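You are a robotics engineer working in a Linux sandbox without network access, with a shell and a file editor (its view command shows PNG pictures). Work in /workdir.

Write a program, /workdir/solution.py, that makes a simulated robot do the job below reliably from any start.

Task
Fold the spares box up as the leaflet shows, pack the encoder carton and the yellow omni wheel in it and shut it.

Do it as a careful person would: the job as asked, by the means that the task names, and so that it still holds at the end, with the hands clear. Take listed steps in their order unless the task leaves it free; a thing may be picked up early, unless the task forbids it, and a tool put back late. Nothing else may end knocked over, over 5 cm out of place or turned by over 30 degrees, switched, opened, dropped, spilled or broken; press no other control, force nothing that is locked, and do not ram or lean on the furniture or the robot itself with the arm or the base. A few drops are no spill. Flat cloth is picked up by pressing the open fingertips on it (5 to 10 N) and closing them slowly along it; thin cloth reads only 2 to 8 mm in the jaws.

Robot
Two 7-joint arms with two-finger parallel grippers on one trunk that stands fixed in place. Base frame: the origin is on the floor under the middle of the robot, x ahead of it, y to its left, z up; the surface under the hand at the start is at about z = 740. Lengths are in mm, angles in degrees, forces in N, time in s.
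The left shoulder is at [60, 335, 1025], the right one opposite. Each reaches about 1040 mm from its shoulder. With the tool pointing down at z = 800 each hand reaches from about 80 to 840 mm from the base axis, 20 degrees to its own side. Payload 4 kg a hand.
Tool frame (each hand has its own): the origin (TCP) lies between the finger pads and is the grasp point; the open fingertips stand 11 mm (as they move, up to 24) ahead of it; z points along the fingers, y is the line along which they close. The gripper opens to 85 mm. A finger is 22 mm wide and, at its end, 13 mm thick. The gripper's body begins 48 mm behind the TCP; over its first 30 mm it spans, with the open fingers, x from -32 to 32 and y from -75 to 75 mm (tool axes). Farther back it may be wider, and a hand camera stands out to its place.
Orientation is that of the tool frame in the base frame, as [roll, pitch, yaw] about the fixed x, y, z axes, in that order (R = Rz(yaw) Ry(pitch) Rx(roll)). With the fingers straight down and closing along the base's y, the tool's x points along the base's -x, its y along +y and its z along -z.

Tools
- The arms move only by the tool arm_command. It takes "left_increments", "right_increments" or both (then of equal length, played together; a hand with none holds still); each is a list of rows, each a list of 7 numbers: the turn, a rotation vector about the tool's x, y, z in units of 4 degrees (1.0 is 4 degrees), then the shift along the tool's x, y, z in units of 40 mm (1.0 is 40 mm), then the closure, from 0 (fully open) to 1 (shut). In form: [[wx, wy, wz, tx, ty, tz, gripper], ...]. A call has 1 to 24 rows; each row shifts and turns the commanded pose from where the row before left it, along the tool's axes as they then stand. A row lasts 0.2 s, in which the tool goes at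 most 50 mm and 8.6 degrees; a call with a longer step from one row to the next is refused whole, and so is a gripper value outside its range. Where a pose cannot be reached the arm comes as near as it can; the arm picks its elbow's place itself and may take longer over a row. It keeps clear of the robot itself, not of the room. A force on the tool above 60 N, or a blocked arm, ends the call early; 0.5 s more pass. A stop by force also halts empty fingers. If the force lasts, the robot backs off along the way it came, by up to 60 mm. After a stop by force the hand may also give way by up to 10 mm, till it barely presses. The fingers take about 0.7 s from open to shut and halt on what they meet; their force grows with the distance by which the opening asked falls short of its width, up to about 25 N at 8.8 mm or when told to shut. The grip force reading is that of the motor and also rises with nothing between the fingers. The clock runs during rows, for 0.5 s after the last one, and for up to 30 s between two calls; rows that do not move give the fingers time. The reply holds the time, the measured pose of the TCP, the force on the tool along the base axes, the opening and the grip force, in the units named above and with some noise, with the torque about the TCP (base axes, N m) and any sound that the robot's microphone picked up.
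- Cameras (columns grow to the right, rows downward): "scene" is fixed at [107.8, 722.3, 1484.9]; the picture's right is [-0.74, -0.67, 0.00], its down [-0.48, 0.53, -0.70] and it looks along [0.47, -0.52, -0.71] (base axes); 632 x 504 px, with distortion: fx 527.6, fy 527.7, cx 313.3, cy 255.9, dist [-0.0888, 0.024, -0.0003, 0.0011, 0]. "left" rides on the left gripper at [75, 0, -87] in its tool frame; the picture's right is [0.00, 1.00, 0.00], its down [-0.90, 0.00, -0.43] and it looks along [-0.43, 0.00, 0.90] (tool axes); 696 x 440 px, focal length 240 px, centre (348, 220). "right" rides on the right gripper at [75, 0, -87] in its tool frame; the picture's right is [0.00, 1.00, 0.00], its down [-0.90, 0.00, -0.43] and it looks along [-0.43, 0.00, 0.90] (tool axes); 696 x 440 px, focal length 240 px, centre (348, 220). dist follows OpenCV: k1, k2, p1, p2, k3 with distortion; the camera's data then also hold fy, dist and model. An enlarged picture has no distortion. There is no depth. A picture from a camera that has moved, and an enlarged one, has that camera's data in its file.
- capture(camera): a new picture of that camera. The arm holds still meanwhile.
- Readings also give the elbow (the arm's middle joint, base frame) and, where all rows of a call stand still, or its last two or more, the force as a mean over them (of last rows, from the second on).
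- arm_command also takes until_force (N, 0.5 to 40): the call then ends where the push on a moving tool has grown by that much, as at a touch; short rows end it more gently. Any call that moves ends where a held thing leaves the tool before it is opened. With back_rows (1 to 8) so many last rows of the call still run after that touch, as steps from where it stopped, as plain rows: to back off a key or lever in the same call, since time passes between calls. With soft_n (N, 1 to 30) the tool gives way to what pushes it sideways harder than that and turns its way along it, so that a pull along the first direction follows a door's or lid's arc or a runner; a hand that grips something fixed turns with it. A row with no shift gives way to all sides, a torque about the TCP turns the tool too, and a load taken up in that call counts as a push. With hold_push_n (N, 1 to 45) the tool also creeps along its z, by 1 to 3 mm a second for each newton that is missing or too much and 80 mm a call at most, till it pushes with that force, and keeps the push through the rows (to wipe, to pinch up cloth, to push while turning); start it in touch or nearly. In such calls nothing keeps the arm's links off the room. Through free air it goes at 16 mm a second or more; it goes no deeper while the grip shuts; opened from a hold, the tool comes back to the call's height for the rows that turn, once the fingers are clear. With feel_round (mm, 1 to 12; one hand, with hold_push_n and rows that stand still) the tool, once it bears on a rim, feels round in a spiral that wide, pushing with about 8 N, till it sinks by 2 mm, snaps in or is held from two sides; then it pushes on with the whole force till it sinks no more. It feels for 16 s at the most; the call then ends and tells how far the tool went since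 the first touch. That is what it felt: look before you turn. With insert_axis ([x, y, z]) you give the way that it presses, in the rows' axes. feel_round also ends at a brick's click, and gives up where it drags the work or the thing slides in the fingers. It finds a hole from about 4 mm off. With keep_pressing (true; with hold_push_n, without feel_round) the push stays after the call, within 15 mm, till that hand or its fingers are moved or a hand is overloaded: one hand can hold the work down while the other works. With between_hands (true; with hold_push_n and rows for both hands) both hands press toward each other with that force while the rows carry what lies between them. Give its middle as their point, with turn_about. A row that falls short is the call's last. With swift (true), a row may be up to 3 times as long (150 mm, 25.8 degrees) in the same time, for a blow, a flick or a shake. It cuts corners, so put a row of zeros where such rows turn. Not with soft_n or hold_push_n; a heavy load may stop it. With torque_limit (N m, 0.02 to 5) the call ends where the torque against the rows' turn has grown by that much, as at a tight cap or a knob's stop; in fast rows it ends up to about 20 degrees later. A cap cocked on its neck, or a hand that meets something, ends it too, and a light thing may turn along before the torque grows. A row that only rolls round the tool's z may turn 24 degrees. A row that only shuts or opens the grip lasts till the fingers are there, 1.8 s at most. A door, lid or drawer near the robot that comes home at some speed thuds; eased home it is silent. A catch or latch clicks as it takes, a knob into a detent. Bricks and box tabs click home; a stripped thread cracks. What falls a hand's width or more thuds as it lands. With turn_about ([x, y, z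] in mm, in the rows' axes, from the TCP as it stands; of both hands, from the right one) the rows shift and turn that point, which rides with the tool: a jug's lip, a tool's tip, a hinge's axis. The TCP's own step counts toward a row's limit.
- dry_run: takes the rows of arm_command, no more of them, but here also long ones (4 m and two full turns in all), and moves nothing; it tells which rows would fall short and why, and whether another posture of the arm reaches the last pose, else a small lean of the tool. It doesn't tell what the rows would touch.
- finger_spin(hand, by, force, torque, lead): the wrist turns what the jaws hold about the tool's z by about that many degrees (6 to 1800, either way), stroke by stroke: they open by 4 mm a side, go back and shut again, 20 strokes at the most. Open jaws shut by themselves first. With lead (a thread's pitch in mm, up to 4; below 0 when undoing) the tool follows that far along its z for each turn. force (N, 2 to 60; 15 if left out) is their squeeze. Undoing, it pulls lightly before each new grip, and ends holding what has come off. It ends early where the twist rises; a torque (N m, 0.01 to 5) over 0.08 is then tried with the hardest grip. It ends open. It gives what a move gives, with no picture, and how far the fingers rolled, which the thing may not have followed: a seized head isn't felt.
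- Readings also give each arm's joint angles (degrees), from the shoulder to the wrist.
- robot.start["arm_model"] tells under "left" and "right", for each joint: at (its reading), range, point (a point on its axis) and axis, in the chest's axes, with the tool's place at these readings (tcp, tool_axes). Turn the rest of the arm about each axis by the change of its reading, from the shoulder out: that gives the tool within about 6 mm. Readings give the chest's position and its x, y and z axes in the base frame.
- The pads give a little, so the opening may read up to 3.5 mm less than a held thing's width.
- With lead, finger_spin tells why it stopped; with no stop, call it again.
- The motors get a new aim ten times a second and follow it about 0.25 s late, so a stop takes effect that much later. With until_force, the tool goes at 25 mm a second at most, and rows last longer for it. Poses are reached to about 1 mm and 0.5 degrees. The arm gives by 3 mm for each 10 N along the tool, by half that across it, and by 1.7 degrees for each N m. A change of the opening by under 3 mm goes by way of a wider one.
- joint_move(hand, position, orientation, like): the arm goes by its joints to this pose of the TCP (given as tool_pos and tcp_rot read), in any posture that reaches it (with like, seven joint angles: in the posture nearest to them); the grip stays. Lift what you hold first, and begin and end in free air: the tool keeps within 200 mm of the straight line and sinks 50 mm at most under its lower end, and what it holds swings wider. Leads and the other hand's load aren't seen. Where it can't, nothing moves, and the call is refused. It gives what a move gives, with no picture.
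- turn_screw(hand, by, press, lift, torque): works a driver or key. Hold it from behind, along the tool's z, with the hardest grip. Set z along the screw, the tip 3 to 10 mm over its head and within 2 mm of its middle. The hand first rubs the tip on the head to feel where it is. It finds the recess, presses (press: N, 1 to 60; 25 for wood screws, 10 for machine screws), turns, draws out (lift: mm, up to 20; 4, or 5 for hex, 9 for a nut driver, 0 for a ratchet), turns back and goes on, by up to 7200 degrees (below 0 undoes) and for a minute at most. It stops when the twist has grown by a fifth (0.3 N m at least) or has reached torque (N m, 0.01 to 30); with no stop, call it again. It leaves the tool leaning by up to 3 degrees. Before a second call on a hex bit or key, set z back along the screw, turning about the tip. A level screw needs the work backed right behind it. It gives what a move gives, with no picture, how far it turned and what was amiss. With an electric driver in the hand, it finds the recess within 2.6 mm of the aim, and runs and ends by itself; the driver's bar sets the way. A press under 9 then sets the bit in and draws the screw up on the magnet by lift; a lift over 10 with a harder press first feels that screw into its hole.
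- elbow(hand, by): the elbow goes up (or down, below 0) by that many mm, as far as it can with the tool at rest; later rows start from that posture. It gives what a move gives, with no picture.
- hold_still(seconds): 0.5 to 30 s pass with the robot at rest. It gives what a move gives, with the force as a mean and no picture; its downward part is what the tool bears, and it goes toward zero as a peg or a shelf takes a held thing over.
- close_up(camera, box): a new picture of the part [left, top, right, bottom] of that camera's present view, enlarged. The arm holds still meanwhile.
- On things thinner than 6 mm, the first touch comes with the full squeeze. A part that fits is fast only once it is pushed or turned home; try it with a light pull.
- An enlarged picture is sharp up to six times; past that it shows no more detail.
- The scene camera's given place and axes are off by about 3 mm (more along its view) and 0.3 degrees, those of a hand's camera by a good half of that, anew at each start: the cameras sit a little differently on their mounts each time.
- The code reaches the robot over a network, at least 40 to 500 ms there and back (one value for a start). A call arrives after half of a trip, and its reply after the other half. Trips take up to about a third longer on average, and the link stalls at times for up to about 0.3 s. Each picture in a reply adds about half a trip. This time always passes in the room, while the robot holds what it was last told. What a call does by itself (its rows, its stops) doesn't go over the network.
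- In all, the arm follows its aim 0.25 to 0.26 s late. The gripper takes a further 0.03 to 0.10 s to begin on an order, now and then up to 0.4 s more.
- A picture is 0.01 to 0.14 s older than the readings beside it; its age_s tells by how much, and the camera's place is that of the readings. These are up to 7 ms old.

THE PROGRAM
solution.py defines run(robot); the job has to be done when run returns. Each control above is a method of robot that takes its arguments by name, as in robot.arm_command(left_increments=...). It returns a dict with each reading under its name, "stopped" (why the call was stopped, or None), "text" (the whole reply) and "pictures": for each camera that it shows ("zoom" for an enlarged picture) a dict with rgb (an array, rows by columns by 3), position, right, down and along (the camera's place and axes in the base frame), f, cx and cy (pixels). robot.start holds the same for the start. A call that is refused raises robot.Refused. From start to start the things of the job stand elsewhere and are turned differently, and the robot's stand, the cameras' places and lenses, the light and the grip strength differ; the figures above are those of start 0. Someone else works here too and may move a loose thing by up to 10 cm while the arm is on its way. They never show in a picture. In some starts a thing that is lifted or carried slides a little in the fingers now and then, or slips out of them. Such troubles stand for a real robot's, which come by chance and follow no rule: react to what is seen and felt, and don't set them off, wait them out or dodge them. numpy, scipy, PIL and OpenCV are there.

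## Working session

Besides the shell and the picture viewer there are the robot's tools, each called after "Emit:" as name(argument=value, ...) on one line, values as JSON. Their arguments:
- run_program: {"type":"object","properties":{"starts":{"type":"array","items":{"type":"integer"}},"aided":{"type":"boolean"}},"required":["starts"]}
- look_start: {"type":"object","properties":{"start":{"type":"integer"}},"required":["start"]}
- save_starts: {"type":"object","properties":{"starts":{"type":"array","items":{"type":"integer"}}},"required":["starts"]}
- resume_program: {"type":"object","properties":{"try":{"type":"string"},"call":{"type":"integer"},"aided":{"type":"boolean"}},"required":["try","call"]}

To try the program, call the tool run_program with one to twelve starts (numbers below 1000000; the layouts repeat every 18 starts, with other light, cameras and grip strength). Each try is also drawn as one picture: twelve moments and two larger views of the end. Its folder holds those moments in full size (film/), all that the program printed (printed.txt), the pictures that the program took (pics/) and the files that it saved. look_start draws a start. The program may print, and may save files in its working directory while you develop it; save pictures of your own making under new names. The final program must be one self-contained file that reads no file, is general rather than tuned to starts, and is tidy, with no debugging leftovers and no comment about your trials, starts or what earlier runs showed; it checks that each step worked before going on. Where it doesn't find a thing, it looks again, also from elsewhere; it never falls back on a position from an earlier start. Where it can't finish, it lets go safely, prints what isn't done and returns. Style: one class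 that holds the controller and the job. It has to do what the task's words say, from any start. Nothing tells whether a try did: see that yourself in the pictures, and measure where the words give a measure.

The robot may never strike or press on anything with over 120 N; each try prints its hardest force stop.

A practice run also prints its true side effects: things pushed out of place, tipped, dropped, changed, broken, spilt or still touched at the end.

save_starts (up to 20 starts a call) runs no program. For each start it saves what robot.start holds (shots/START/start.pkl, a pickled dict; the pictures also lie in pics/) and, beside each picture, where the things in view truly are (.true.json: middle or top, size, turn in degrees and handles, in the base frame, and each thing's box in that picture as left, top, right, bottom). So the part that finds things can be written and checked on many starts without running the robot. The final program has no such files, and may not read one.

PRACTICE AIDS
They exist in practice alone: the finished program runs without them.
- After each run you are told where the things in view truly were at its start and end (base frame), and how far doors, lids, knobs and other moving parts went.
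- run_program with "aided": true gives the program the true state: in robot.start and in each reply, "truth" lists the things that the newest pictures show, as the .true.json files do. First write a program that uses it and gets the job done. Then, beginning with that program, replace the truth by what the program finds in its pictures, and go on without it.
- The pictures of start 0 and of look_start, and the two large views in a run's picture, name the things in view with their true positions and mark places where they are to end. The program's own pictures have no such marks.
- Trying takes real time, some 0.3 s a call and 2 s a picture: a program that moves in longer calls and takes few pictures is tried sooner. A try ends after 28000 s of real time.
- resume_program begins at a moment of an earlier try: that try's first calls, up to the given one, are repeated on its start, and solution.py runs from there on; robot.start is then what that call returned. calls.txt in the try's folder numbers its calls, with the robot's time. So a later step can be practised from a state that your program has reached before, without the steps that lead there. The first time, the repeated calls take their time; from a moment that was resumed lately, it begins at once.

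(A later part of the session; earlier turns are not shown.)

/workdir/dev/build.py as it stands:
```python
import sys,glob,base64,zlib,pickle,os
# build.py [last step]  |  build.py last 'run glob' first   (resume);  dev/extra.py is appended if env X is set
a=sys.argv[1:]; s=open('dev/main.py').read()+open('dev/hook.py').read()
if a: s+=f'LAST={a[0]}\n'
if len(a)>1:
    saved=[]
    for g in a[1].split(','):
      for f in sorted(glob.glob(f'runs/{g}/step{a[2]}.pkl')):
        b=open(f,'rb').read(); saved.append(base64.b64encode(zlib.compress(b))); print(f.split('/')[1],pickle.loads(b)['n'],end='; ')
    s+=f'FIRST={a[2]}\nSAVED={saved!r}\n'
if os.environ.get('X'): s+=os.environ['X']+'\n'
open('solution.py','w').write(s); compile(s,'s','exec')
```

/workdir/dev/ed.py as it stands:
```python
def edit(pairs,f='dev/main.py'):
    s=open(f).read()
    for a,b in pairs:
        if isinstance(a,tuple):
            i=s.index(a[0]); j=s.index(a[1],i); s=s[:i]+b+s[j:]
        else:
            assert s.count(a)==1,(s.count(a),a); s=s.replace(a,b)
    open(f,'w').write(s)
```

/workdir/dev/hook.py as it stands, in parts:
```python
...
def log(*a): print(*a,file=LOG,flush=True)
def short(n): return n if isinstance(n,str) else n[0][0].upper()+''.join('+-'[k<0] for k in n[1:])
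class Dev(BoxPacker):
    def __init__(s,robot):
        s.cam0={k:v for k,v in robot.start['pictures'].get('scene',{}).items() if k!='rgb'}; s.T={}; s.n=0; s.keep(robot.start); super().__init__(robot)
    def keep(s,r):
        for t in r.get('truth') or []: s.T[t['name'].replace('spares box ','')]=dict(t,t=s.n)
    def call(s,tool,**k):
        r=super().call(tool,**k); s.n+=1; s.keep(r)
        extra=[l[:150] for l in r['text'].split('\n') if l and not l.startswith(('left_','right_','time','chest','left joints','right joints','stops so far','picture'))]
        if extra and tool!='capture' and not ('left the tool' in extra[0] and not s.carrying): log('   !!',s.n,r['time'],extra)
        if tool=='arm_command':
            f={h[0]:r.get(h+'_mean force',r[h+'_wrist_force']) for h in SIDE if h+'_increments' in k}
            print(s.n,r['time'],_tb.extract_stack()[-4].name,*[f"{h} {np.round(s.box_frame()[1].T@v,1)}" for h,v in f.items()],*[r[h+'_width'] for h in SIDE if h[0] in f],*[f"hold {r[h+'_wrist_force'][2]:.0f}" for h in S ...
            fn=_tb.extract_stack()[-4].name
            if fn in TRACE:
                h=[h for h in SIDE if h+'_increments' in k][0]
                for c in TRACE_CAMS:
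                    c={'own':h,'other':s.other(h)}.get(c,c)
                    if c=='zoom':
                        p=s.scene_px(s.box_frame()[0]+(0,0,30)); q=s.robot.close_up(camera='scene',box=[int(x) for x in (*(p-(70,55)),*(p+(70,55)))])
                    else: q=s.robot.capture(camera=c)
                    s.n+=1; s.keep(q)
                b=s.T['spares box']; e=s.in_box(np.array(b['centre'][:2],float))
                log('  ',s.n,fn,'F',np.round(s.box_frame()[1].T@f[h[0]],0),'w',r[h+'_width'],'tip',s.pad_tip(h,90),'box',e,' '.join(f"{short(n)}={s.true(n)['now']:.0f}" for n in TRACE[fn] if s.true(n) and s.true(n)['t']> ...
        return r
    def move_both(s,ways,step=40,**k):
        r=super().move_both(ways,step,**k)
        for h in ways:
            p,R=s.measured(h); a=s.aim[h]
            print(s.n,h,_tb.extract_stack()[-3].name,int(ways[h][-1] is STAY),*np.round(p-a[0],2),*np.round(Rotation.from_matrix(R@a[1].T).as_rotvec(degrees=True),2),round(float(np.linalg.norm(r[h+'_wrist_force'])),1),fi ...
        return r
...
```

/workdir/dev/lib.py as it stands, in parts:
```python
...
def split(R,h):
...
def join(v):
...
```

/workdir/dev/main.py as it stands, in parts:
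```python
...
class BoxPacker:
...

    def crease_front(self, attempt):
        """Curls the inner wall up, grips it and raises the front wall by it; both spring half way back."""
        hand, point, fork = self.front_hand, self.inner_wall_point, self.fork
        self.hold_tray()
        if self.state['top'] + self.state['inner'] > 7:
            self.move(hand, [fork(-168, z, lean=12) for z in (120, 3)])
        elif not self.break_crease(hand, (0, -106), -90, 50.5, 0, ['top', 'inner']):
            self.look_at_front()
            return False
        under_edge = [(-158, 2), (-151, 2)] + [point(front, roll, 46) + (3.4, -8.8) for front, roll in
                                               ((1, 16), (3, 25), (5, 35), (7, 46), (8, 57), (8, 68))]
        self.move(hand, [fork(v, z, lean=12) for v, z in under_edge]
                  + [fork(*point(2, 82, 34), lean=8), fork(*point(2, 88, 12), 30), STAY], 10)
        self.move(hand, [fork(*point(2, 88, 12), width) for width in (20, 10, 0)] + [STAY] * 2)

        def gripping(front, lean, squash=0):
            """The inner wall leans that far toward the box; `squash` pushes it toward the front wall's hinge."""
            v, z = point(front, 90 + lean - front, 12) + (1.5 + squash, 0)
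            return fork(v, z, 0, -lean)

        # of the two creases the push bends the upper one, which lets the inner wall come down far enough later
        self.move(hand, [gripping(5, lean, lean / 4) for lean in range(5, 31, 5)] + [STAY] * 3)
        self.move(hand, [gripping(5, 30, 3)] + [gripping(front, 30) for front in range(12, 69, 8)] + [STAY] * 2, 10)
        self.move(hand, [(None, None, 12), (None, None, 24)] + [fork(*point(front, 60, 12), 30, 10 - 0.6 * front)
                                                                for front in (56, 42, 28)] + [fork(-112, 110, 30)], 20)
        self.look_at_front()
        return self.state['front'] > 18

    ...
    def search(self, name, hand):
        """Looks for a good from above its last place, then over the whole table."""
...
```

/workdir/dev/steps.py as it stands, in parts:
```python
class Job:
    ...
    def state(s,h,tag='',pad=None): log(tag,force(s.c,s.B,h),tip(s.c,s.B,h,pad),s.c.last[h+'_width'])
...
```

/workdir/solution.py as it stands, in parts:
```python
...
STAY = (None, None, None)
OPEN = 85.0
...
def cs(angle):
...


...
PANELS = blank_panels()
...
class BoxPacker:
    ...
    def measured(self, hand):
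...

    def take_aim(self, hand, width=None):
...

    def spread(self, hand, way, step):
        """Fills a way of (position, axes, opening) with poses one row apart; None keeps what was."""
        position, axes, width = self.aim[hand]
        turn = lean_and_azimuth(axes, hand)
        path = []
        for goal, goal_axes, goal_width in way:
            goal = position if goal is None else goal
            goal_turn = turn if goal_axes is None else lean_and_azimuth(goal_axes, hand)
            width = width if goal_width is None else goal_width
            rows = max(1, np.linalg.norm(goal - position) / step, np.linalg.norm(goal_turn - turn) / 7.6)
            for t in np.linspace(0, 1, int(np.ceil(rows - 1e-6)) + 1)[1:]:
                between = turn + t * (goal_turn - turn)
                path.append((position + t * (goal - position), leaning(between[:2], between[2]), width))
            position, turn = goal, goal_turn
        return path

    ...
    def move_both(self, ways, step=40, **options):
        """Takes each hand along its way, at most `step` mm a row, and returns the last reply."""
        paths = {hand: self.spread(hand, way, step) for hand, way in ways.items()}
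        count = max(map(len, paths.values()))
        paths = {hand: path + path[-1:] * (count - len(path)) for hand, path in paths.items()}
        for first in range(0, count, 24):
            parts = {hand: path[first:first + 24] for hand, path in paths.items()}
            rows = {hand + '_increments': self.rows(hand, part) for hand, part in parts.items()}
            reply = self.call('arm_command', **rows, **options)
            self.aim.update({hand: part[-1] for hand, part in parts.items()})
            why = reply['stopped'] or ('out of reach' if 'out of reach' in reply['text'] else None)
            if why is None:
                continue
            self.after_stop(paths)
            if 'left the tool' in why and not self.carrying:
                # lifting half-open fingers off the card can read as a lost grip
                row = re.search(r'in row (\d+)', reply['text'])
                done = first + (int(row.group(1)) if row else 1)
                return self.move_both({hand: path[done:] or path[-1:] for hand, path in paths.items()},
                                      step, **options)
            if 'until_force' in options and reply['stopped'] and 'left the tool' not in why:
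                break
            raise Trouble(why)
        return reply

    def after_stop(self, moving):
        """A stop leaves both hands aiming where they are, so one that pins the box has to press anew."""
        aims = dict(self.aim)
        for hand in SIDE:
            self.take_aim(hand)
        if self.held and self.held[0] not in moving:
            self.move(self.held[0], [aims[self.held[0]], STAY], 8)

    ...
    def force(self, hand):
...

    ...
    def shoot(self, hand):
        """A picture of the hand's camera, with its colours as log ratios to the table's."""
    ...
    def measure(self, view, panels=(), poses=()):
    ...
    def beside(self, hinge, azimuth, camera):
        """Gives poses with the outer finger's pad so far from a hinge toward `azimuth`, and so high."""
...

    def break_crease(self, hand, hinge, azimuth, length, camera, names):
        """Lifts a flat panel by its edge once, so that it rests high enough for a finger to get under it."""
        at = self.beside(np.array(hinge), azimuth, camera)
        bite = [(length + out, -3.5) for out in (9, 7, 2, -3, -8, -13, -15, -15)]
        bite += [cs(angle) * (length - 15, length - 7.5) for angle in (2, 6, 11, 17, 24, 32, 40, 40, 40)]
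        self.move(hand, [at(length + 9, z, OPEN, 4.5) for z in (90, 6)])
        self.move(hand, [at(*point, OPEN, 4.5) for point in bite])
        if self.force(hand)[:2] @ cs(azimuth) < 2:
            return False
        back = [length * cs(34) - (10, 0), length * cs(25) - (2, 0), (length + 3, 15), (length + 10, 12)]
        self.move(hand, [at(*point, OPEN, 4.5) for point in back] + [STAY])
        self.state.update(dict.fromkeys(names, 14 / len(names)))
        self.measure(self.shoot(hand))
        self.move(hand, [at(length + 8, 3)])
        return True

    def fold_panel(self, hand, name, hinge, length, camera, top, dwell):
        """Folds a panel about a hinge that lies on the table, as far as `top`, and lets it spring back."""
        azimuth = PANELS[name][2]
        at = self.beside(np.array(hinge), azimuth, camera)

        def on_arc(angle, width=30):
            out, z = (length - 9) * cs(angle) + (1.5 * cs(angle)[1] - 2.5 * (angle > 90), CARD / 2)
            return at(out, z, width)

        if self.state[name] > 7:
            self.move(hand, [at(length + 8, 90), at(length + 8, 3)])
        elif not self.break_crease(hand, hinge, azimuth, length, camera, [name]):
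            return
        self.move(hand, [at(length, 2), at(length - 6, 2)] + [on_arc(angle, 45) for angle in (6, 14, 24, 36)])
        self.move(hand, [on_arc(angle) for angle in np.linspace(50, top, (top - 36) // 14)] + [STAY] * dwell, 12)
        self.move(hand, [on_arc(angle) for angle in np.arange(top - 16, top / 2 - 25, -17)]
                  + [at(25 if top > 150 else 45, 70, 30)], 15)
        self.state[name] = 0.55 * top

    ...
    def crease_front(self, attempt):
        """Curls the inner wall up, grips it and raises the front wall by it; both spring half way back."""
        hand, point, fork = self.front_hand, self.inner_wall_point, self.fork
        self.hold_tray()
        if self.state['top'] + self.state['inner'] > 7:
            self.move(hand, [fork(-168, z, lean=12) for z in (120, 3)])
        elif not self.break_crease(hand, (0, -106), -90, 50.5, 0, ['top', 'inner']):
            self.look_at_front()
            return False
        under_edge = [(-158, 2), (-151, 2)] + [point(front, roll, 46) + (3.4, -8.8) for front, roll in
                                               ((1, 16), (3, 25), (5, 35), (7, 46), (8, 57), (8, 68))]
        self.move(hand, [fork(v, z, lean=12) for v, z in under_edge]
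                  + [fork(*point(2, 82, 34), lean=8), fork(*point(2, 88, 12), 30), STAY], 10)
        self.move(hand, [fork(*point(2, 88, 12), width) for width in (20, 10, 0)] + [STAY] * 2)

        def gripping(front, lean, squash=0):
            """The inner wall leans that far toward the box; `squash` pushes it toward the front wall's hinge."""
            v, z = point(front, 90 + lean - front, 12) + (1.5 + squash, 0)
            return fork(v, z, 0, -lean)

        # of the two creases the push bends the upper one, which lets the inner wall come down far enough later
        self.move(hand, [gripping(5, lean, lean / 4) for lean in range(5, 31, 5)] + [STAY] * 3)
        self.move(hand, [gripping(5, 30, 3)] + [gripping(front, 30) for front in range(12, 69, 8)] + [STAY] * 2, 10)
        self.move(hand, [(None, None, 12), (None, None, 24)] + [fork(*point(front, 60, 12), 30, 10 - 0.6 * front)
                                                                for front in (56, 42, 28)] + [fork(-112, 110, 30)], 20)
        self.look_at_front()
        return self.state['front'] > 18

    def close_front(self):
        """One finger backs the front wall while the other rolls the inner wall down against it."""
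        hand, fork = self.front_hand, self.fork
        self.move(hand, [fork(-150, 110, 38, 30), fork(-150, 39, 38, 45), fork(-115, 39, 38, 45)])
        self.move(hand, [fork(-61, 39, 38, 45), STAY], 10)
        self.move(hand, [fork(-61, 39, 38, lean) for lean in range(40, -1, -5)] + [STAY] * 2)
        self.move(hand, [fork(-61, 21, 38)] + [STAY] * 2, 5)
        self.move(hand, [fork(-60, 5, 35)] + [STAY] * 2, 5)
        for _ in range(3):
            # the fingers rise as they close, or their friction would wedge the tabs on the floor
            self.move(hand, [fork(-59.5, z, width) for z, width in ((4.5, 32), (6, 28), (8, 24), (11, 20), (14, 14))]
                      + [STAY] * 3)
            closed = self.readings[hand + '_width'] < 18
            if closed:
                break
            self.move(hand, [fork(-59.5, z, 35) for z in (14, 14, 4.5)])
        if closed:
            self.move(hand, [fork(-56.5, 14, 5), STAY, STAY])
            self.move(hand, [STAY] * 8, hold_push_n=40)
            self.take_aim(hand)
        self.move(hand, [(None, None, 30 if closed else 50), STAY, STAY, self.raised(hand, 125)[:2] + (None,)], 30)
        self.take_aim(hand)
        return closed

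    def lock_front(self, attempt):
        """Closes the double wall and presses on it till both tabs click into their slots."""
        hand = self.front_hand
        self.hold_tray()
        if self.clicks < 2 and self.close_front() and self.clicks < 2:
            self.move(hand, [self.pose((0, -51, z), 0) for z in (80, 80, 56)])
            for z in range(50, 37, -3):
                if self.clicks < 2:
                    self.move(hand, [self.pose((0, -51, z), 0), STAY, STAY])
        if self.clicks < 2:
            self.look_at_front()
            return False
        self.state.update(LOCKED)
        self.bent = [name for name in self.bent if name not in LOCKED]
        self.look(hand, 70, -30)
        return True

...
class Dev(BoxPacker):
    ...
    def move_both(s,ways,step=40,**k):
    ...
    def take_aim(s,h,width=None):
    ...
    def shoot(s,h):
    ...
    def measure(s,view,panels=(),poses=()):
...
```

```bash
cd /workdir && sed -i "s/_tb.extract_stack()\[-4\].name/caller()/g; s/_tb.extract_stack()\[-3\].name/caller()/" dev/hook.py && python3 - <<'E'
s=open('dev/hook.py').read()
s=s.replace("class Dev(","def caller(): return next(f.name for f in _tb.extract_stack()[::-1] if f.name not in ('caller','call','move','move_both','together','<listcomp>'))\nclass Dev(")
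open('dev/hook.py','w').write(s)
import re
for st in range(7,15):
    F={l.split()[0]:l for l in open(f'runs/057_start{st}/forces.txt')}
    E=[l.split() for l in open(f'runs/057_start{st}/errors.txt') if re.search('crease_front|break_cr|close_front|lock_fr',l) and 'SYNC' not in l]
    i=[k for k,e in enumerate(E) if e[2]=='crease_front'][0]
    out=[]
    for e in [E[i-3]]+E[i:i+22]:
        m=re.search(r'\[(.*)\] (\S+)',F[e[0]]); f=[float(x) for x in m.group(1).split()]
        out.append(f"{e[2][1]}{f[1]:.0f},{f[2]:.0f} w{float(m.group(2)):.0f}")
    clicks=[l.split()[1] for l in open(f'runs/057_start{st}/log.txt') if 'click' in l]
    print(st,E[i][0],clicks,' | '.join(out))
E
```

```text
7 120 ['153'] r-12,6 w86 | r-3,1 w31 | r1,1 w3 | r-6,1 w3 | r-2,-3 w3 | r-0,-0 w30 | l-0,0 w38 | l-2,2 w39 | l-1,2 w38 | l0,5 w39 | l-1,5 w36 | l3,-5 w19 | l-1,2 w36 | l0,-5 w17 | l-1,-5 w11 | l-9,23 w10 | l0,1 w30 | o-0,0 w0 | o-0,2 w0 | o-1,6 w0 | o-1,10 w0 | o-1,16 w0 | o-2,20 w0
8 133 ['161'] r-12,6 w86 | r-3,2 w31 | r2,1 w3 | r-7,2 w3 | r-2,-3 w3 | r-0,-0 w31 | l-2,1 w39 | l-2,-1 w37 | l-1,2 w38 | l0,5 w39 | l2,3 w36 | l4,-5 w19 | l-2,-0 w49 | l12,-9 w46 | l-5,-4 w46 | l11,-9 w46 | l-5,-1 w45 | l0,-0 w50 | l0,0 w38 | l-2,-0 w38 | l-2,-0 w38 | l-2,3 w39 | l-4,2 w36
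9 118 ['136'] r-14,7 w85 | r-2,2 w31 | r-2,2 w3 | r-10,2 w3 | r-3,-2 w3 | r-0,-0 w30 | l-0,1 w38 | l-4,2 w38 | l-1,2 w38 | l-1,4 w39 | l0,3 w36 | l1,-3 w18 | l-3,4 w36 | l1,-4 w18 | l1,-2 w14 | l-7,24 w9 | l0,0 w30 | r-0,-0 w85 | r4,3 w86 | r-0,-0 w85 | r0,0 w45 | r0,2 w85 | r2,2 w85
10 99 [] r-14,8 w85 | r-4,4 w31 | r-5,4 w3 | r-13,3 w3 | r-7,8 w3 | r-0,-0 w30 | l0,1 w38 | l-2,3 w39 | l-3,3 w39 | l-3,7 w39 | l-3,5 w37 | l9,-14 w36 | l-10,18 w45 | l-2,-3 w45 | l-10,15 w45 | l-1,-3 w45 | l-9,15 w46 | l0,-0 w50 | l-0,0 w38 | l-1,1 w38 | l-4,1 w39 | l-5,7 w40 | l-6,6 w37
11 121 ['154'] r-12,5 w86 | r-3,1 w30 | r2,0 w3 | r-8,2 w3 | r-2,-2 w3 | r-0,-1 w30 | l-1,-1 w38 | l-2,0 w38 | l-0,2 w38 | l-0,5 w39 | l-2,5 w37 | l2,-5 w20 | l-4,1 w46 | l-3,3 w44 | l-6,16 w44 | l-1,-3 w44 | l-6,16 w44 | l-0,0 w50 | l-0,1 w38 | l-1,-1 w39 | l-1,1 w39 | l-0,1 w39 | l-3,3 w36
12 98 ['114'] r-10,4 w85 | r-2,2 w31 | r3,0 w3 | r-3,0 w3 | r-2,-2 w3 | r1,0 w30 | l-0,1 w38 | l-3,1 w38 | l-1,4 w38 | l-2,7 w40 | l-2,3 w38 | l2,-5 w17 | l-0,-5 w12 | l-8,24 w9 | l-0,0 w30 | r0,0 w86 | r3,3 w86 | r0,0 w85 | r-0,0 w45 | r0,0 w85 | r2,1 w86 | r0,1 w85 | r0,0 w45
13 108 ['126'] r-14,6 w86 | r-2,1 w30 | r2,0 w3 | r-8,2 w3 | r-2,-2 w3 | r0,-1 w30 | l-1,0 w38 | l-3,1 w39 | l-1,3 w39 | l-1,5 w39 | l-4,-0 w36 | l-2,-2 w17 | l-2,-5 w11 | l-12,22 w9 | l-0,-0 w30 | r0,0 w85 | r2,3 w85 | r0,1 w85 | r0,-1 w45 | r0,-0 w85 | r0,2 w86 | r1,-0 w85 | r1,-0 w45
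14 124 ['144'] r-14,6 w86 | r-4,3 w31 | r8,0 w5 | r-10,8 w4 | r-3,-4 w3 | r-0,-0 w30 | l-0,-1 w38 | l-3,1 w38 | l-2,3 w38 | l-2,6 w39 | l-5,3 w37 | l-2,-1 w19 | l-6,4 w36 | l-2,-4 w17 | l-4,-7 w9 | l-11,24 w9 | l1,-0 w30 | r-1,0 w85 | r2,3 w86 | r-0,-1 w85 | r-0,0 w45 | r-0,1 w85 | r3,2 w86
```

```bash
cd /workdir && cat > /tmp/e.py <<'E'
import sys; sys.path.insert(0,'dev')
from ed import edit
edit([
(("    def break_crease(","    def fold_panel("),'''    def break_crease(self, hand, name, hinge, length, camera, lift, back):
        """Lifts a flat panel by its edge once, so that it rests high enough for a finger to get under it."""
        azimuth = PANELS[name][2]
        at = self.beside(np.array(hinge), azimuth, camera)
        bite = [(length + out, -3.5) for out in (9, 7, 2, -3, -8, -13, -15, -15)]
        self.move(hand, [at(length + 9, z, OPEN, 4.5) for z in (90, 6)])
        self.move(hand, [at(*point, OPEN, 4.5) for point in bite + lift] + [STAY] * 2)
        if self.force(hand)[:2] @ cs(azimuth) < 2:
            return False
        self.move(hand, [at(*point, OPEN, 4.5) for point in (*back, (length + 3, 15), (length + 10, 12))] + [STAY])
        self.state[name] = 12
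        self.measure(self.shoot(hand))
        self.move(hand, [at(length + 8, 3)])
        return True

'''),
("""        if self.state[name] > 7:
            self.move(hand, [at(length + 8, 90), at(length + 8, 3)])
        elif not self.break_crease(hand, hinge, azimuth, length, camera, [name]):
""","""        lift = [cs(angle) * (length - 15, length - 7.5) for angle in (2, 6, 11, 17, 24, 32, 40)]
        back = [length * cs(34) - (10, 0), length * cs(25) - (2, 0)]
        if self.state[name] > 7:
            self.move(hand, [at(length + 8, 90), at(length + 8, 3)])
        elif not self.break_crease(hand, name, hinge, length, camera, lift, back):
"""),
("""        elif not self.break_crease(hand, (0, -106), -90, 50.5, 0, ['top', 'inner']):
""","""        elif not self.break_crease(hand, 'top', (0, -56.5), 100, 0, back=[(86, 38), (95, 26)],
                                   lift=[(85, 1.5), (85, 4.5), (86, 9), (87, 15), (87, 23), (84, 33), (79, 43)]):
"""),
("((1, 16), (3, 25), (5, 35), (7, 46), (8, 57), (8, 68))]","((5, 12), (9, 21), (13, 30), (16, 39), (17, 48), (17, 58), (12, 70))]"),
("closed = self.readings[hand + '_width'] < 18","closed = self.readings[hand + '_width'] < 23"),
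("range(50, 37, -3)","range(50, 31, -3)"),
("""            if why is None:
                continue
""","""            if why is None:
                for hand in paths:
                    self.correct_aim(hand)
                continue
"""),
("""    def spread(self""","""    def correct_aim(self, hand):
        \"\"\"In free air, part of what the hand misses its aim by is a lasting offset.\"\"\"
        position, axes, width = self.aim[hand]
        missed = self.measured(hand)[0] - position
        if np.linalg.norm(self.readings[hand + '_wrist_force']) < 1.5 and np.linalg.norm(missed) < 4:
            self.aim[hand] = (position + 0.4 * missed, axes, width)

    def spread(self"""),
("""        self.take_aim(hand)
        view = self.shoot(hand)
        self.measure(view, panels, poses)""","""        if np.linalg.norm(self.measured(hand)[0] - self.aim[hand][0]) > 2:
            self.take_aim(hand)
        view = self.shoot(hand)
        self.measure(view, panels, poses)"""),
])
E
python3 /tmp/e.py && cat > dev/x_crease.py <<'E'
TRACE={n:['front','top','inner'] for n in ('break_crease','crease_front')}
def steps(s): return [('a',s.lay_out),('b',lambda: s.crease_front(0))]
Dev.steps=steps
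def move(s,hand,way,step=40,**k):
    if caller()=='crease_front' and len(way)==12 and step==10:
        for part in (way[:4],way[4:5],way[5:6],way[6:7],way[7:9],way[9:]): r=s.move_both({hand:part+[STAY]},step,**k)
        return r
    return s.move_both({hand:way},step,**k)
Dev.move=move
Dev.finish=lambda s:None
E
X="$(cat dev/x_crease.py)" python3 dev/build.py && grep -n "def caller" solution.py
```

```text
1259:def caller(): return next(f.name for f in _tb.extract_stack()[::-1] if f.name not in ('caller','call','move','move_both','together','<listcomp>'))
```

Emit:
run_program(starts=[10,12,15,28], aided=true)

```text
start 10: the program ran to its end; ended at 115 s after 60 calls; force stops 0; side effects: pk box is still touched; picture: runs/058_start10/film.png
truly, at the start (base frame, mm): spares box middle [478.0, 19.0, 741.0], turned -165.0 degrees; encoder carton middle [619.0, 439.0, 749.0], turned 108.0 degrees; spares box inside top [478.0, 17.0, 743.0], turned -165.0 degrees; yellow omni wheel middle [452.0, -339.0, 748.0], turned -55.0 degrees; spares box lid flap middle [535.0, -200.0, 741.0], turned to 0.0 degrees (shut 90.0, open 0.0); spares box lid middle [517.0, -132.0, 741.0], turned to -0.0 degrees (shut 90.0, open 0.0); spares box right lid wing middle [427.0, -158.0, 741.0], turned to 0.0 degrees (shut 90.0, open 0.0); spares box inner wall middle [444.0, 148.0, 741.0], turned to 0.0 degrees (shut 90.0, open 0.0); spares box left lid wing middle [608.0, -111.0, 741.0], turned to 0.0 degrees (shut 90.0, open 0.0); spares box wall top middle [451.0, 122.0, 741.0], turned to -0.0 degrees (shut 90.0, open 0.0); spares box back wall middle [498.0, -59.0, 741.0], turned to -0.0 degrees (shut 90.0, open 0.0); orange ball middle [630.0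, -300.0, 765.0], turned 102.0 degrees; spares box left front ear middle [559.0, 125.0, 741.0], turned to -0.0 degrees (shut 90.0, open 0.0); spares box front wall middle [458.0, 96.0, 741.0], turned to -0.0 degrees (shut 90.0, open 0.0); spares box right back ear middle [396.0, -85.0, 741.0], turned to 0.0 degrees (shut 90.0, open 0.0); ball dish middle [630.0, -300.0, 749.0], turned -81.0 degrees
truly, at the end (base frame, mm): spares box middle [489.0, 2.0, 741.0], turned -178.0 degrees; encoder carton middle [619.0, 439.0, 749.0], turned 108.0 degrees; spares box inside top [489.0, 0.0, 743.0], turned -178.0 degrees; yellow omni wheel middle [452.0, -339.0, 748.0], turned -55.0 degrees; spares box back wall middle [492.0, -79.0, 741.0], turned to 0.2 degrees (shut 90.0, open 0.0); spares box lid middle [494.0, -154.0, 742.0], turned to -0.1 degrees (shut 90.0, open 0.0); spares box left back ear middle [597.0, -75.0, 742.0], turned to 0.2 degrees (shut 90.0, open 0.0); spares box right back ear middle [387.0, -81.0, 742.0], turned to 0.2 degrees (shut 90.0, open 0.0); spares box left side middle [595.0, 5.0, 742.0], turned to 0.2 degrees (shut 90.0, open 0.0); spares box right side middle [384.0, -1.0, 742.0], turned to 0.2 degrees (shut 90.0, open 0.0); spares box front wall middle [487.0, 82.0, 742.0], turned to -0.0 degrees (shut 90.0, open 0.0); spares box left lid wing middle [588.0, -154.0, 742.0], turned to -0.0 degrees (shut 90.0, open 0.0); spares box right lid wing middle [400.0, -159.0, 742.0], turned to 0.0 degrees (shut 90.0, open 0.0); spares box wall top middle [486.0, 109.0, 742.0], turned to 0.0 degrees (shut 90.0, open 0.0); spares box left front ear middle [592.0, 87.0, 742.0], turned to -0.0 degrees (shut 90.0, open 0.0); spares box right front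 ear middle [382.0, 81.0, 742.0], turned to 0.1 degrees (shut 90.0, open 0.0)
truly, parts that move: spares box lid flap turns from 90 (shut) to 0 (open) degrees: 0 at the start, 0 to 0 on the way, -0 at the end; spares box lid turns from 90 (shut) to 0 (open) degrees: -0 at the start, -0.1 to -0 on the way, -0.1 at the end; spares box right lid wing turns from 90 (shut) to 0 (open) degrees: 0 at the start, 0 to 0 on the way, 0 at the end; spares box inner wall turns from 90 (shut) to 0 (open) degrees: 0 at the start, 0 to 13.8 on the way, -0 at the end; spares box left lid wing turns from 90 (shut) to 0 (open) degrees: 0 at the start, 0 to 0 on the way, -0 at the end; spares box wall top turns from 90 (shut) to 0 (open) degrees: -0 at the start, -0 to 14.9 on the way, 0 at the end; spares box back wall turns from 90 (shut) to 0 (open) degrees: -0 at the start, -0 to 0.2 on the way, 0.2 at the end; spares box left front ear turns from 90 (shut) to 0 (open) degrees: -0 at the start, -0 to -0 on the way, -0 at the end
The box is folded, packed and shut.

start 12: the program ran to its end; ended at 112 s after 60 calls; force stops 0; side effects: pk box is still touched; picture: runs/058_start12/film.png
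truly, at the start (base frame, mm): spares box middle [390.0, -86.0, 741.0], turned -3.0 degrees; encoder carton middle [376.0, 287.0, 749.0], turned 90.0 degrees; spares box inside top [390.0, -84.0, 743.0], turned -3.0 degrees; yellow omni wheel middle [382.0, -317.0, 748.0], turned 135.0 degrees; orange ball middle [497.0, -328.0, 765.0], turned 92.0 degrees; spares box right lid wing middle [492.0, 67.0, 741.0], turned to 0.0 degrees (shut 90.0, open 0.0); spares box right front ear middle [491.0, -173.0, 741.0], turned to -0.0 degrees (shut 90.0, open 0.0); spares box right back ear middle [499.0, -11.0, 741.0], turned to 0.0 degrees (shut 90.0, open 0.0); ball dish middle [497.0, -328.0, 749.0], turned -91.0 degrees; spares box inner wall middle [383.0, -219.0, 741.0], turned to 0.0 degrees (shut 90.0, open 0.0); spares box wall top middle [384.0, -193.0, 741.0], turned to -0.0 degrees (shut 90.0, open 0.0); spares box lid middle [398.0, 69.0, 741.0], turned to -0.0 degrees (shut 90.0, open 0.0); spares box front wall middle [386.0, -166.0, 741.0], turned to -0.0 degrees (shut 90.0, open 0.0); spares box lid flap middle [401.0, 140.0, 741.0], turned to 0.0 degrees (shut 90.0, open 0.0); spares box right side middle [495.0, -91.0, 741.0], turned to -0.0 degrees (shut 90.0, open 0.0); spares box back wall middle [394.0, -5.0, 741.0], turned to -0.0 degrees (shut 90.0, open 0.0)
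truly, at the end (base frame, mm): spares box middle [455.0, -25.0, 741.0], turned -1.0 degrees; encoder carton middle [376.0, 287.0, 749.0], turned 90.0 degrees; spares box inside top [455.0, -23.0, 743.0], turned -1.0 degrees; yellow omni wheel middle [382.0, -317.0, 748.0], turned 135.0 degrees; spares box back wall middle [456.0, 55.0, 741.0], turned to 0.3 degrees (shut 90.0, open 0.0); spares box lid middle [457.0, 130.0, 742.0], turned to -0.2 degrees (shut 90.0, open 0.0); spares box right back ear middle [561.0, 53.0, 742.0], turned to 0.3 degrees (shut 90.0, open 0.0); spares box left back ear middle [351.0, 56.0, 742.0], turned to 0.3 degrees (shut 90.0, open 0.0); spares box right side middle [560.0, -27.0, 742.0], turned to 0.2 degrees (shut 90.0, open 0.0); spares box left side middle [350.0, -24.0, 742.0], turned to 0.2 degrees (shut 90.0, open 0.0); spares box front wall middle [454.0, -105.0, 742.0], turned to 0.4 degrees (shut 90.0, open 0.0); spares box right lid wing middle [551.0, 132.0, 742.0], turned to 0.0 degrees (shut 90.0, open 0.0); spares box left lid wing middle [363.0, 134.0, 742.0], turned to 0.0 degrees (shut 90.0, open 0.0); spares box wall top middle [454.0, -132.0, 743.0], turned to 12.9 degrees (shut 90.0, open 0.0); spares box right front ear middle [559.0, -109.0, 742.0], turned to 0.1 degrees (shut 90.0, open 0.0); spares box left front ear middle [349.0, -106.0, 742.0], turned to 0.2 degrees (shut 90.0, open 0.0)
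truly, parts that move: spares box right lid wing turns from 90 (shut) to 0 (open) degrees: 0 at the start, 0 to 0 on the way, 0 at the end; spares box right front ear turns from 90 (shut) to 0 (open) degrees: -0 at the start, -0 to 0.1 on the way, 0.1 at the end; spares box right back ear turns from 90 (shut) to 0 (open) degrees: 0 at the start, 0 to 0.3 on the way, 0.3 at the end; spares box inner wall turns from 90 (shut) to 0 (open) degrees: 0 at the start, -1.6 to 14.7 on the way, -1.5 at the end; spares box wall top turns from 90 (shut) to 0 (open) degrees: -0 at the start, -0 to 29.3 on the way, 12.9 at the end; spares box lid turns from 90 (shut) to 0 (open) degrees: -0 at the start, -0.2 to -0 on the way, -0.2 at the end; spares box front wall turns from 90 (shut) to 0 (open) degrees: -0 at the start, -0 to 13.2 on the way, 0.4 at the end; spares box lid flap turns from 90 (shut) to 0 (open) degrees: 0 at the start, 0 to 0 on the way, -0 at the end
The box is folded, packed and shut.

start 15: the program ran to its end; ended at 104 s after 58 calls; force stops 1, the hardest at 60 N; side effects: pk box is still touched; pk box inner is still touched; pk box back is still touched; picture: runs/058_start15/film.png
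truly, at the start (base frame, mm): spares box middle [464.0, -99.0, 741.0], turned 180.0 degrees; encoder carton middle [416.0, 211.0, 749.0], turned 123.0 degrees; spares box inside top [464.0, -101.0, 743.0], turned 180.0 degrees; yellow omni wheel middle [292.0, -497.0, 748.0], turned 161.0 degrees; spares box left front ear middle [569.0, -17.0, 741.0], turned to -0.0 degrees (shut 90.0, open 0.0); spares box inner wall middle [464.0, 34.0, 741.0], turned to 0.0 degrees (shut 90.0, open 0.0); spares box wall top middle [464.0, 8.0, 741.0], turned to -0.0 degrees (shut 90.0, open 0.0); spares box front wall middle [464.0, -19.0, 741.0], turned to -0.0 degrees (shut 90.0, open 0.0); spares box left side middle [569.0, -99.0, 741.0], turned to -0.0 degrees (shut 90.0, open 0.0); leaflet middle [787.0, -97.0, 873.0], turned -88.0 degrees; spares box right front ear middle [359.0, -17.0, 741.0], turned to -0.0 degrees (shut 90.0, open 0.0); spares box left back ear middle [569.0, -179.0, 741.0], turned to 0.0 degrees (shut 90.0, open 0.0); spares box right side middle [359.0, -99.0, 741.0], turned to -0.0 degrees (shut 90.0, open 0.0); spares box back wall middle [464.0, -179.0, 741.0], turned to -0.0 degrees (shut 90.0, open 0.0); orange ball middle [456.0, -405.0, 765.0], turned 106.0 degrees; spares box right back ear middle [359.0, -179.0, 741.0], turned to 0.0 degrees (shut 90.0, open 0.0)
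truly, at the end (base frame, mm): spares box middle [470.0, -47.0, 741.0], turned 178.0 degrees; encoder carton middle [416.0, 211.0, 749.0], turned 123.0 degrees; spares box inside top [470.0, -49.0, 743.0], turned 178.0 degrees; yellow omni wheel middle [292.0, -497.0, 748.0], turned 161.0 degrees; spares box inner wall middle [472.0, 23.0, 805.0], turned to 2.4 degrees (shut 90.0, open 0.0); spares box back wall middle [467.0, -127.0, 741.0], turned to 0.2 degrees (shut 90.0, open 0.0); spares box wall top middle [473.0, 36.0, 782.0], turned to 65.7 degrees (shut 90.0, open 0.0); spares box front wall middle [472.0, 24.0, 760.0], turned to 52.5 degrees (shut 90.0, open 0.0); spares box lid middle [464.0, -202.0, 742.0], turned to -0.1 degrees (shut 90.0, open 0.0); spares box left back ear middle [572.0, -131.0, 742.0], turned to 1.3 degrees (shut 90.0, open 0.0); spares box right back ear middle [362.0, -123.0, 742.0], turned to 1.3 degrees (shut 90.0, open 0.0); spares box left side middle [575.0, -51.0, 742.0], turned to 0.1 degrees (shut 90.0, open 0.0); spares box right side middle [365.0, -43.0, 742.0], turned to 0.2 degrees (shut 90.0, open 0.0); spares box left front ear middle [578.0, 31.0, 742.0], turned to -0.0 degrees (shut 90.0, open 0.0); spares box right front ear middle [368.0, 39.0, 742.0], turned to 0.0 degrees (shut 90.0, open 0.0); spares box left lid wing middle [558.0, -208.0, 742.0], turned to -0.0 degrees (shut 90.0, open 0.0)
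truly, parts that move: spares box left front ear turns from 90 (shut) to 0 (open) degrees: -0 at the start, -0 to -0 on the way, -0 at the end; spares box inner wall turns from 90 (shut) to 0 (open) degrees: 0 at the start, 0 to 14.5 on the way, 2.4 at the end; spares box wall top turns from 90 (shut) to 0 (open) degrees: -0 at the start, -0 to 102.6 on the way, 65.7 at the end; spares box front wall turns from 90 (shut) to 0 (open) degrees: -0 at the start, -0 to 67.5 on the way, 52.5 at the end; spares box left side turns from 90 (shut) to 0 (open) degrees: -0 at the start, -0 to 0.1 on the way, 0.1 at the end; spares box right front ear turns from 90 (shut) to 0 (open) degrees: -0 at the start, -0 to -0 on the way, 0 at the end; spares box left back ear turns from 90 (shut) to 0 (open) degrees: 0 at the start, 0 to 2.3 on the way, 1.3 at the end; spares box right side turns from 90 (shut) to 0 (open) degrees: -0 at the start, -0 to 0.2 on the way, 0.2 at the end
Stopped: stopped in row 1 (right hand): the force on the tool passed its limit at 60 N (the readings are from after the stop); the commanded pose is now the measured one. Not done: b.

start 28: the program ran to its end; ended at 115 s after 60 calls; force stops 0; side effects: pk box is still touched; picture: runs/058_start28/film.png
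truly, at the start (base frame, mm): spares box middle [478.0, 19.0, 741.0], turned -165.0 degrees; encoder carton middle [619.0, 439.0, 749.0], turned 108.0 degrees; spares box inside top [478.0, 17.0, 743.0], turned -165.0 degrees; yellow omni wheel middle [452.0, -339.0, 748.0], turned -55.0 degrees; spares box lid flap middle [535.0, -200.0, 741.0], turned to 0.0 degrees (shut 90.0, open 0.0); spares box inner wall middle [444.0, 148.0, 741.0], turned to 0.0 degrees (shut 90.0, open 0.0); spares box lid middle [517.0, -132.0, 741.0], turned to -0.0 degrees (shut 90.0, open 0.0); spares box wall top middle [451.0, 122.0, 741.0], turned to -0.0 degrees (shut 90.0, open 0.0); spares box right lid wing middle [427.0, -158.0, 741.0], turned to 0.0 degrees (shut 90.0, open 0.0); spares box left front ear middle [559.0, 125.0, 741.0], turned to -0.0 degrees (shut 90.0, open 0.0); orange ball middle [630.0, -300.0, 765.0], turned 102.0 degrees; spares box front wall middle [458.0, 96.0, 741.0], turned to -0.0 degrees (shut 90.0, open 0.0); spares box left lid wing middle [608.0, -111.0, 741.0], turned to 0.0 degrees (shut 90.0, open 0.0); ball dish middle [630.0, -300.0, 749.0], turned -81.0 degrees; spares box back wall middle [498.0, -59.0, 741.0], turned to -0.0 degrees (shut 90.0, open 0.0); spares box right back ear middle [396.0, -85.0, 741.0], turned to 0.0 degrees (shut 90.0, open 0.0)
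truly, at the end (base frame, mm): spares box middle [491.0, 1.0, 741.0], turned -179.0 degrees; encoder carton middle [619.0, 439.0, 749.0], turned 108.0 degrees; spares box inside top [491.0, 0.0, 743.0], turned -179.0 degrees; yellow omni wheel middle [452.0, -339.0, 748.0], turned -55.0 degrees; spares box back wall middle [492.0, -79.0, 742.0], turned to 1.1 degrees (shut 90.0, open 0.0); spares box lid middle [493.0, -154.0, 743.0], turned to -0.0 degrees (shut 90.0, open 0.0); spares box right back ear middle [387.0, -80.0, 742.0], turned to 1.8 degrees (shut 90.0, open 0.0); spares box left back ear middle [597.0, -77.0, 742.0], turned to 1.8 degrees (shut 90.0, open 0.0); spares box right side middle [386.0, 0.0, 742.0], turned to 0.2 degrees (shut 90.0, open 0.0); spares box left side middle [596.0, 3.0, 742.0], turned to 0.2 degrees (shut 90.0, open 0.0); spares box inner wall middle [489.0, 101.0, 795.0], turned to 1.5 degrees (shut 90.0, open 0.0); spares box front wall middle [490.0, 78.0, 754.0], turned to 30.4 degrees (shut 90.0, open 0.0); spares box right lid wing middle [400.0, -158.0, 743.0], turned to 0.0 degrees (shut 90.0, open 0.0); spares box left lid wing middle [587.0, -155.0, 743.0], turned to -0.0 degrees (shut 90.0, open 0.0); spares box wall top middle [489.0, 99.0, 769.0], turned to 53.8 degrees (shut 90.0, open 0.0); spares box right front ear middle [385.0, 82.0, 742.0], turned to 0.0 degrees (shut 90.0, open 0.0)
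truly, parts that move: spares box lid flap turns from 90 (shut) to 0 (open) degrees: 0 at the start, 0 to 0 on the way, -0 at the end; spares box inner wall turns from 90 (shut) to 0 (open) degrees: 0 at the start, 0 to 14.1 on the way, 1.5 at the end; spares box lid turns from 90 (shut) to 0 (open) degrees: -0 at the start, -0.1 to -0 on the way, -0 at the end; spares box wall top turns from 90 (shut) to 0 (open) degrees: -0 at the start, -0 to 103.8 on the way, 53.8 at the end; spares box right lid wing turns from 90 (shut) to 0 (open) degrees: 0 at the start, 0 to 0 on the way, 0 at the end; spares box left front ear turns from 90 (shut) to 0 (open) degrees: -0 at the start, -0 to -0 on the way, -0 at the end; spares box front wall turns from 90 (shut) to 0 (open) degrees: -0 at the start, -0 to 66.9 on the way, 30.4 at the end; spares box left lid wing turns from 90 (shut) to 0 (open) degrees: 0 at the start, 0 to 0 on the way, -0 at the end
The box is folded, packed and shut.
```

```bash
cd /workdir; for s in 10 12 15 28; do echo "start $s"; grep -E "crease|look|!!" runs/058_start$s/log.txt | cut -c1-140 | sed 's/break_crease/b/; s/crease_front/c/' | tr -s ' ' ; done
```

```text
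start 10
 31 b F [-1. -1. 0.] w 85.3 tip [ -1.1 -81.5 14.6] box [ 0.6 -1.5] front=0 top=-0 inner=-0
 33 b F [ 1. -7. 2.] w 85.6 tip [ 1. -55.8 50.4] box [ 0.6 -0.5] front=14 top=15 inner=14
 35 b F [ 0. -0. -0.] w 85.3 tip [ 0.8 -81.6 19.4] box [ 0.6 -0.5] front=0 top=0 inner=0
36 89s look 0.02 [489.4 -0.8 271.6] err [ 0.4 -1.8 -0.4]
 38 b F [ 0. 0. -0.] w 45.1 tip [ 1.5 -120.2 12.9] box [-0.3 -1.8] front=0 top=0 inner=0
 40 c F [ 0. 1. -1.] w 44.4 tip [ -0.7 -102.8 32.7] box [-0.3 -1.8] front=-0 top=0 inner=-0
 42 c F [ 0. 0. -0.] w 44.4 tip [ -1.1 -95.6 47.1] box [-0.3 -1.8] front=-0 top=0 inner=-0
 44 c F [-1. -0. -1.] w 44.4 tip [ -0.7 -88.6 56.3] box [-0.3 -1.8] front=-0 top=0 inner=-0
 46 c F [ 0. 1. -0.] w 44.4 tip [ -0.4 -80.3 62.7] box [-0.3 -1.8] front=-0 top=0 inner=-0
 48 c F [-0. -1. 1.] w 44.4 tip [ 0.4 -68.3 63.2] box [-0.3 -1.8] front=-0 top=0 inner=-0
 50 c F [ 1. -0. -0.] w 30.7 tip [ 1.1 -78.6 20.7] box [-0.3 -1.8] front=-0 top=0 inner=-0
 52 c F [ 0. -0. -0.] w 0.2 tip [ 0.5 -109.4 21.2] box [-0.3 -1.8] front=-0 top=0 inner=-0
 54 c F [0. 0. 0.] w 0.2 tip [ 0.8 -91.8 23.2] box [-0.3 -1.8] front=-0 top=0 inner=-0
 56 c F [-0. 0. 0.] w 0.2 tip [ 0.1 -67.1 62.5] box [-0.3 -2.8] front=-0 top=0 inner=-0
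 58 c F [ 0. -1. -0.] w 29.7 tip [ 0.5 -81.9 109.7] box [-0.3 -2.8] front=-0 top=0 inner=-0
60 115s look 0.02 [489.4 0.6 271.5] err [ 0.4 -1.4 -0.5] front=-2/-0 top=2/0 inner=3
start 12
 31 b F [ 1. -0. 0.] w 85.2 tip [ 2.7 -78.9 15.3] box [-1.1 -0.7] front=0 top=-0 inner=-0
 33 b F [ 2. -7. 3.] w 85.5 tip [ 0.7 -54.4 50.7] box [-0.1 0.3] front=13 top=15 inner=14
 35 b F [ 0. -0. -0.] w 85.1 tip [ -1. -80.6 19.1] box [-0.1 0.3] front=0 top=2 inner=0
36 86s look 0.03 [456.8 -23.7 89.2] err [1.8 1.3 0.2]
 38 b F [ 0. -0. -1.] w 45.3 tip [ 0.3 -119.9 13.3] box [-1.7 -1.3] front=0 top=2 inner=0
 40 c F [ 0. -7. 1.] w 46.2 tip [ -0.3 -106.2 33.7] box [-1.7 -1.3] front=7 top=9 inner=7
 42 c F [ 0. -8. 2.] w 46.2 tip [ -0.3 -100.7 45.9] box [-1.7 -1.3] front=10 top=14 inner=12
 44 c F [ 0. -6. 2.] w 45.4 tip [ -0.3 -90.7 57.2] box [-1.7 -1.3] front=9 top=29 inner=15
 46 c F [0. 0. 0.] w 44.4 tip [ 0.3 -79.5 61.9] box [-1.7 -1.3] front=0 top=13 inner=-2
 48 c F [1. 1. 0.] w 44.4 tip [ 0.4 -68.2 63.7] box [-1.7 -1.3] front=0 top=13 inner=-2
 50 c F [0. 0. 0.] w 30.6 tip [ 0.4 -78.6 21.2] box [-1.7 -1.3] front=0 top=13 inner=-2
 52 c F [-0. 0. -0.] w 0.0 tip [ -0.8 -109.5 21.5] box [-1.7 -1.3] front=0 top=13 inner=-2
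 54 c F [0. 0. 0.] w 0.0 tip [ -1.2 -90.7 23.5] box [-1.7 -1.3] front=0 top=13 inner=-2
 56 c F [ 0. -0. 0.] w 0.0 tip [ 0.1 -66.6 62.1] box [-1.7 -1.3] front=0 top=13 inner=-2
 58 c F [-0. -0. -0.] w 30.0 tip [ 1. -81.9 109.4] box [-1.7 -1.3] front=0 top=13 inner=-2
60 112s look 0.03 [456. -25.1 89.3] err [ 1. -0.1 0.3] front=-2/0 top=13/13 inner=3
start 15
 30 b F [-0. 0. 0.] w 85.2 tip [ -2. -80.1 13.2] box [-1.7 -1.5] front=0 top=-0 inner=-0
 32 b F [-0. -7. 3.] w 85.9 tip [ 1.1 -56.2 48.9] box [-1.6 -0.5] front=11 top=17 inner=14
 34 b F [ 0. 2. -1.] w 85.3 tip [ -0.5 -81.5 18. ] box [-1.6 -0.5] front=0 top=3 inner=0
35 78s look 0.02 [471.7 -48.6 268. ] err [ 2.7 -1.6 0. ]
 37 b F [ 0. 1. -0.] w 45.1 tip [ 0. -119.9 11.5] box [-2.8 -1.5] front=0 top=3 inner=0
 39 c F [ 0. -6. 0.] w 45.1 tip [ 0.1 -108.2 33.1] box [-2.8 -1.5] front=6 top=10 inner=7
 41 c F [-2. -8. 3.] w 45.7 tip [ 0.3 -101. 46.4] box [-2.8 -1.5] front=10 top=16 inner=12
 43 c F [-1. -6. 2.] w 45.1 tip [ -0.1 -91.9 56.4] box [-1.8 -1.6] front=10 top=30 inner=14
 45 c F [-1. -4. 2.] w 44.7 tip [ 0.2 -83.5 61.9] box [-1.8 -1.6] front=10 top=43 inner=14
 47 c F [-1. -3. 1.] w 44.3 tip [ -0. -69.2 63. ] box [-1.8 -1.6] front=5 top=66 inner=13
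 49 c F [-0. -2. 1.] w 30.7 tip [ 0.1 -78.9 21.2] box [-1.8 -1.6] front=6 top=73 inner=9
 51 c F [1. 2. 0.] w 3.6 tip [ -0.1 -104.6 21. ] box [-1.8 -1.6] front=7 top=72 inner=10
 53 c F [-0. -8. 2.] w 3.6 tip [ -0.2 -96.7 22.5] box [-1.8 -2.6] front=12 top=103 inner=6
 55 c F [ 2. -2. -2.] w 3.6 tip [ -0.2 -66.2 61. ] box [-1.8 -2.6] front=68 top=50 inner=0
 !! 56 102.2 ['stopped in row 1 (right hand): the force on the tool passed its limit at 60 N (the readings are from after the stop); the c
 57 c F [-0. -0. 1.] w 12.0 tip [ -0.4 -61.9 59.7] box [-1.8 -1.6] front=53 top=65 inner=2
start 28
 31 b F [ 0. 1. -0.] w 85.3 tip [ -0.5 -79.1 12.9] box [ 0.5 -0.6] front=0 top=-0 inner=-0
 33 b F [ 1. -7. 3.] w 85.9 tip [ 1.7 -56.1 50. ] box [ 0.5 -0.6] front=13 top=15 inner=14
 35 b F [ 0. 1. -0.] w 85.1 tip [ -0.2 -82. 18.9] box [ 0.5 -0.6] front=0 top=1 inner=0
36 90s look 0.03 [491.1 -0.7 271. ] err [ 1.1 -1.7 0. ]
 38 b F [ 1. -0. 0.] w 45.0 tip [ 0.9 -119.9 13.1] box [-1.1 -1.7] front=0 top=1 inner=0
 40 c F [-1. -7. 0.] w 45.0 tip [ 0.2 -107.5 33.2] box [-1.1 -1.7] front=7 top=9 inner=7
 42 c F [-0. -8. 2.] w 45.0 tip [ -0. -101.2 46.6] box [-1.1 -1.7] front=10 top=15 inner=12
 44 c F [-0. -5. 2.] w 45.0 tip [ 0.3 -90.9 56.9] box [-1.1 -1.7] front=10 top=32 inner=14
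 46 c F [-1. -5. 2.] w 44.9 tip [ 0.2 -82.1 62.3] box [-1.1 -1.7] front=10 top=44 inner=14
 48 c F [ 1. -2. 2.] w 44.9 tip [ -0. -69.3 64.1] box [-0.1 -1.7] front=6 top=63 inner=13
 50 c F [ 0. -2. 1.] w 30.2 tip [ 0.8 -79.2 22. ] box [-0.1 -1.7] front=4 top=76 inner=8
 52 c F [0. 2. 0.] w 2.5 tip [ -0.3 -105.1 21.5] box [-0.1 -1.7] front=5 top=75 inner=10
 54 c F [-1. -6. 1.] w 3.4 tip [ -0. -95.6 23.2] box [-0.1 -1.7] front=10 top=104 inner=7
 56 c F [ 1. -2. -3.] w 3.4 tip [ -0.1 -65.7 62.7] box [-0.1 -1.7] front=67 top=50 inner=1
 58 c F [-0. -0. -0.] w 30.1 tip [ 0.2 -81.6 109.2] box [-0.1 -1.7] front=30 top=54 inner=2
60 115s look 0.02 [490.8 0.2 270.9] err [-0.2 -0.8 -0.1] front=35/30 top=33/54 inner=18/2
```

```bash
cd /workdir && ls runs/058_start15/pics runs/058_start15/film | tr '\n' ' '; tail -5 runs/058_start15/forces.txt; tail -6 runs/058_start15/errors.txt; grep '!!' runs/058_start15/log.txt; python3 -c "
from PIL import Image
import glob
fs=sorted(glob.glob('runs/058_start15/film/*'))[-4:]
print(fs)
im=Image.new('RGB',(1392,1000))
for i,f in enumerate(fs): im.paste(Image.open(f),(696*(i%2),500*(i//2)))
im.save('/tmp/a.png')"
```

```text
runs/058_start15/film: 00_0s.png 01_16s.png 02_29s.png 03_35s.png 04_43s.png 05_52s.png 06_72s.png 07_79s.png 08_84s.png 09_90s.png 10_104s.png 11_104s.png  runs/058_start15/pics: 000_left.json 000_left.png 000_right.json 000_right.png 000_scene.json 000_scene.png 007_left.json 007_left.png 008_right.json 008_right.png 010_left.json 010_left.png 012_right.json 012_right.png 016_left.json 016_left.png 025_left.json 025_left.png 028_left.json 028_left.png 029_right.json 029_right.png 031_left.json 031_left.png 032_right.json 032_right.png 038_left.json 038_left.png 040_left.json 040_left.png 043_left.json 043_left.png 044_left.json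 044_left.png 046_left.json 046_left.png 049_left.json 049_left.png 051_left.json 051_left.png 053_left.json 053_left.png 055_left.json 055_left.png 058_left.json 058_left.png 060_left.json 060_left.png 062_left.json 062_left.png 065_left.json 065_left.png 067_left.json 067_left.png 069_left.json 069_left.png 50 94.7 crease_front l [0.5 2.2 0.2] 3.6 hold 30
52 97.6 crease_front l [-0.5 -8.1  1.5] 3.6 hold 32
54 100.9 crease_front l [ 1.7 -2.1 -2.3] 3.6 hold 32
56 102.2 crease_front l [-0.  -0.4  0.6] 12.0 hold 5
58 103.9 after_stop r [-4.3  7.9 34.7] 1.2 hold 35
51 left crease_front 1 -0.15 -2.25 0.11 -0.4 0.01 -0.03 3.1
53 left crease_front 1 0.18 6.44 -0.24 1.11 0.27 0.37 7.5
55 left crease_front 1 -0.08 0.94 -1.11 0.21 0.19 0.27 4.1
57 left SYNC 0 -1.75 -42.43 -49.8 0 0 0 0
57 right SYNC 0 0.66 -0.77 15.12 0 0 0 0
58 right after_stop 1 0.66 -1.67 12.62 0.28 -0.51 0.15 35.8
   !! 56 102.2 ['stopped in row 1 (right hand): the force on the tool passed its limit at 60 N (the readings are from after the stop); the commanded pose is now the me']
['runs/058_start15/film/08_84s.png', 'runs/058_start15/film/09_90s.png', 'runs/058_start15/film/10_104s.png', 'runs/058_start15/film/11_104s.png']
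```

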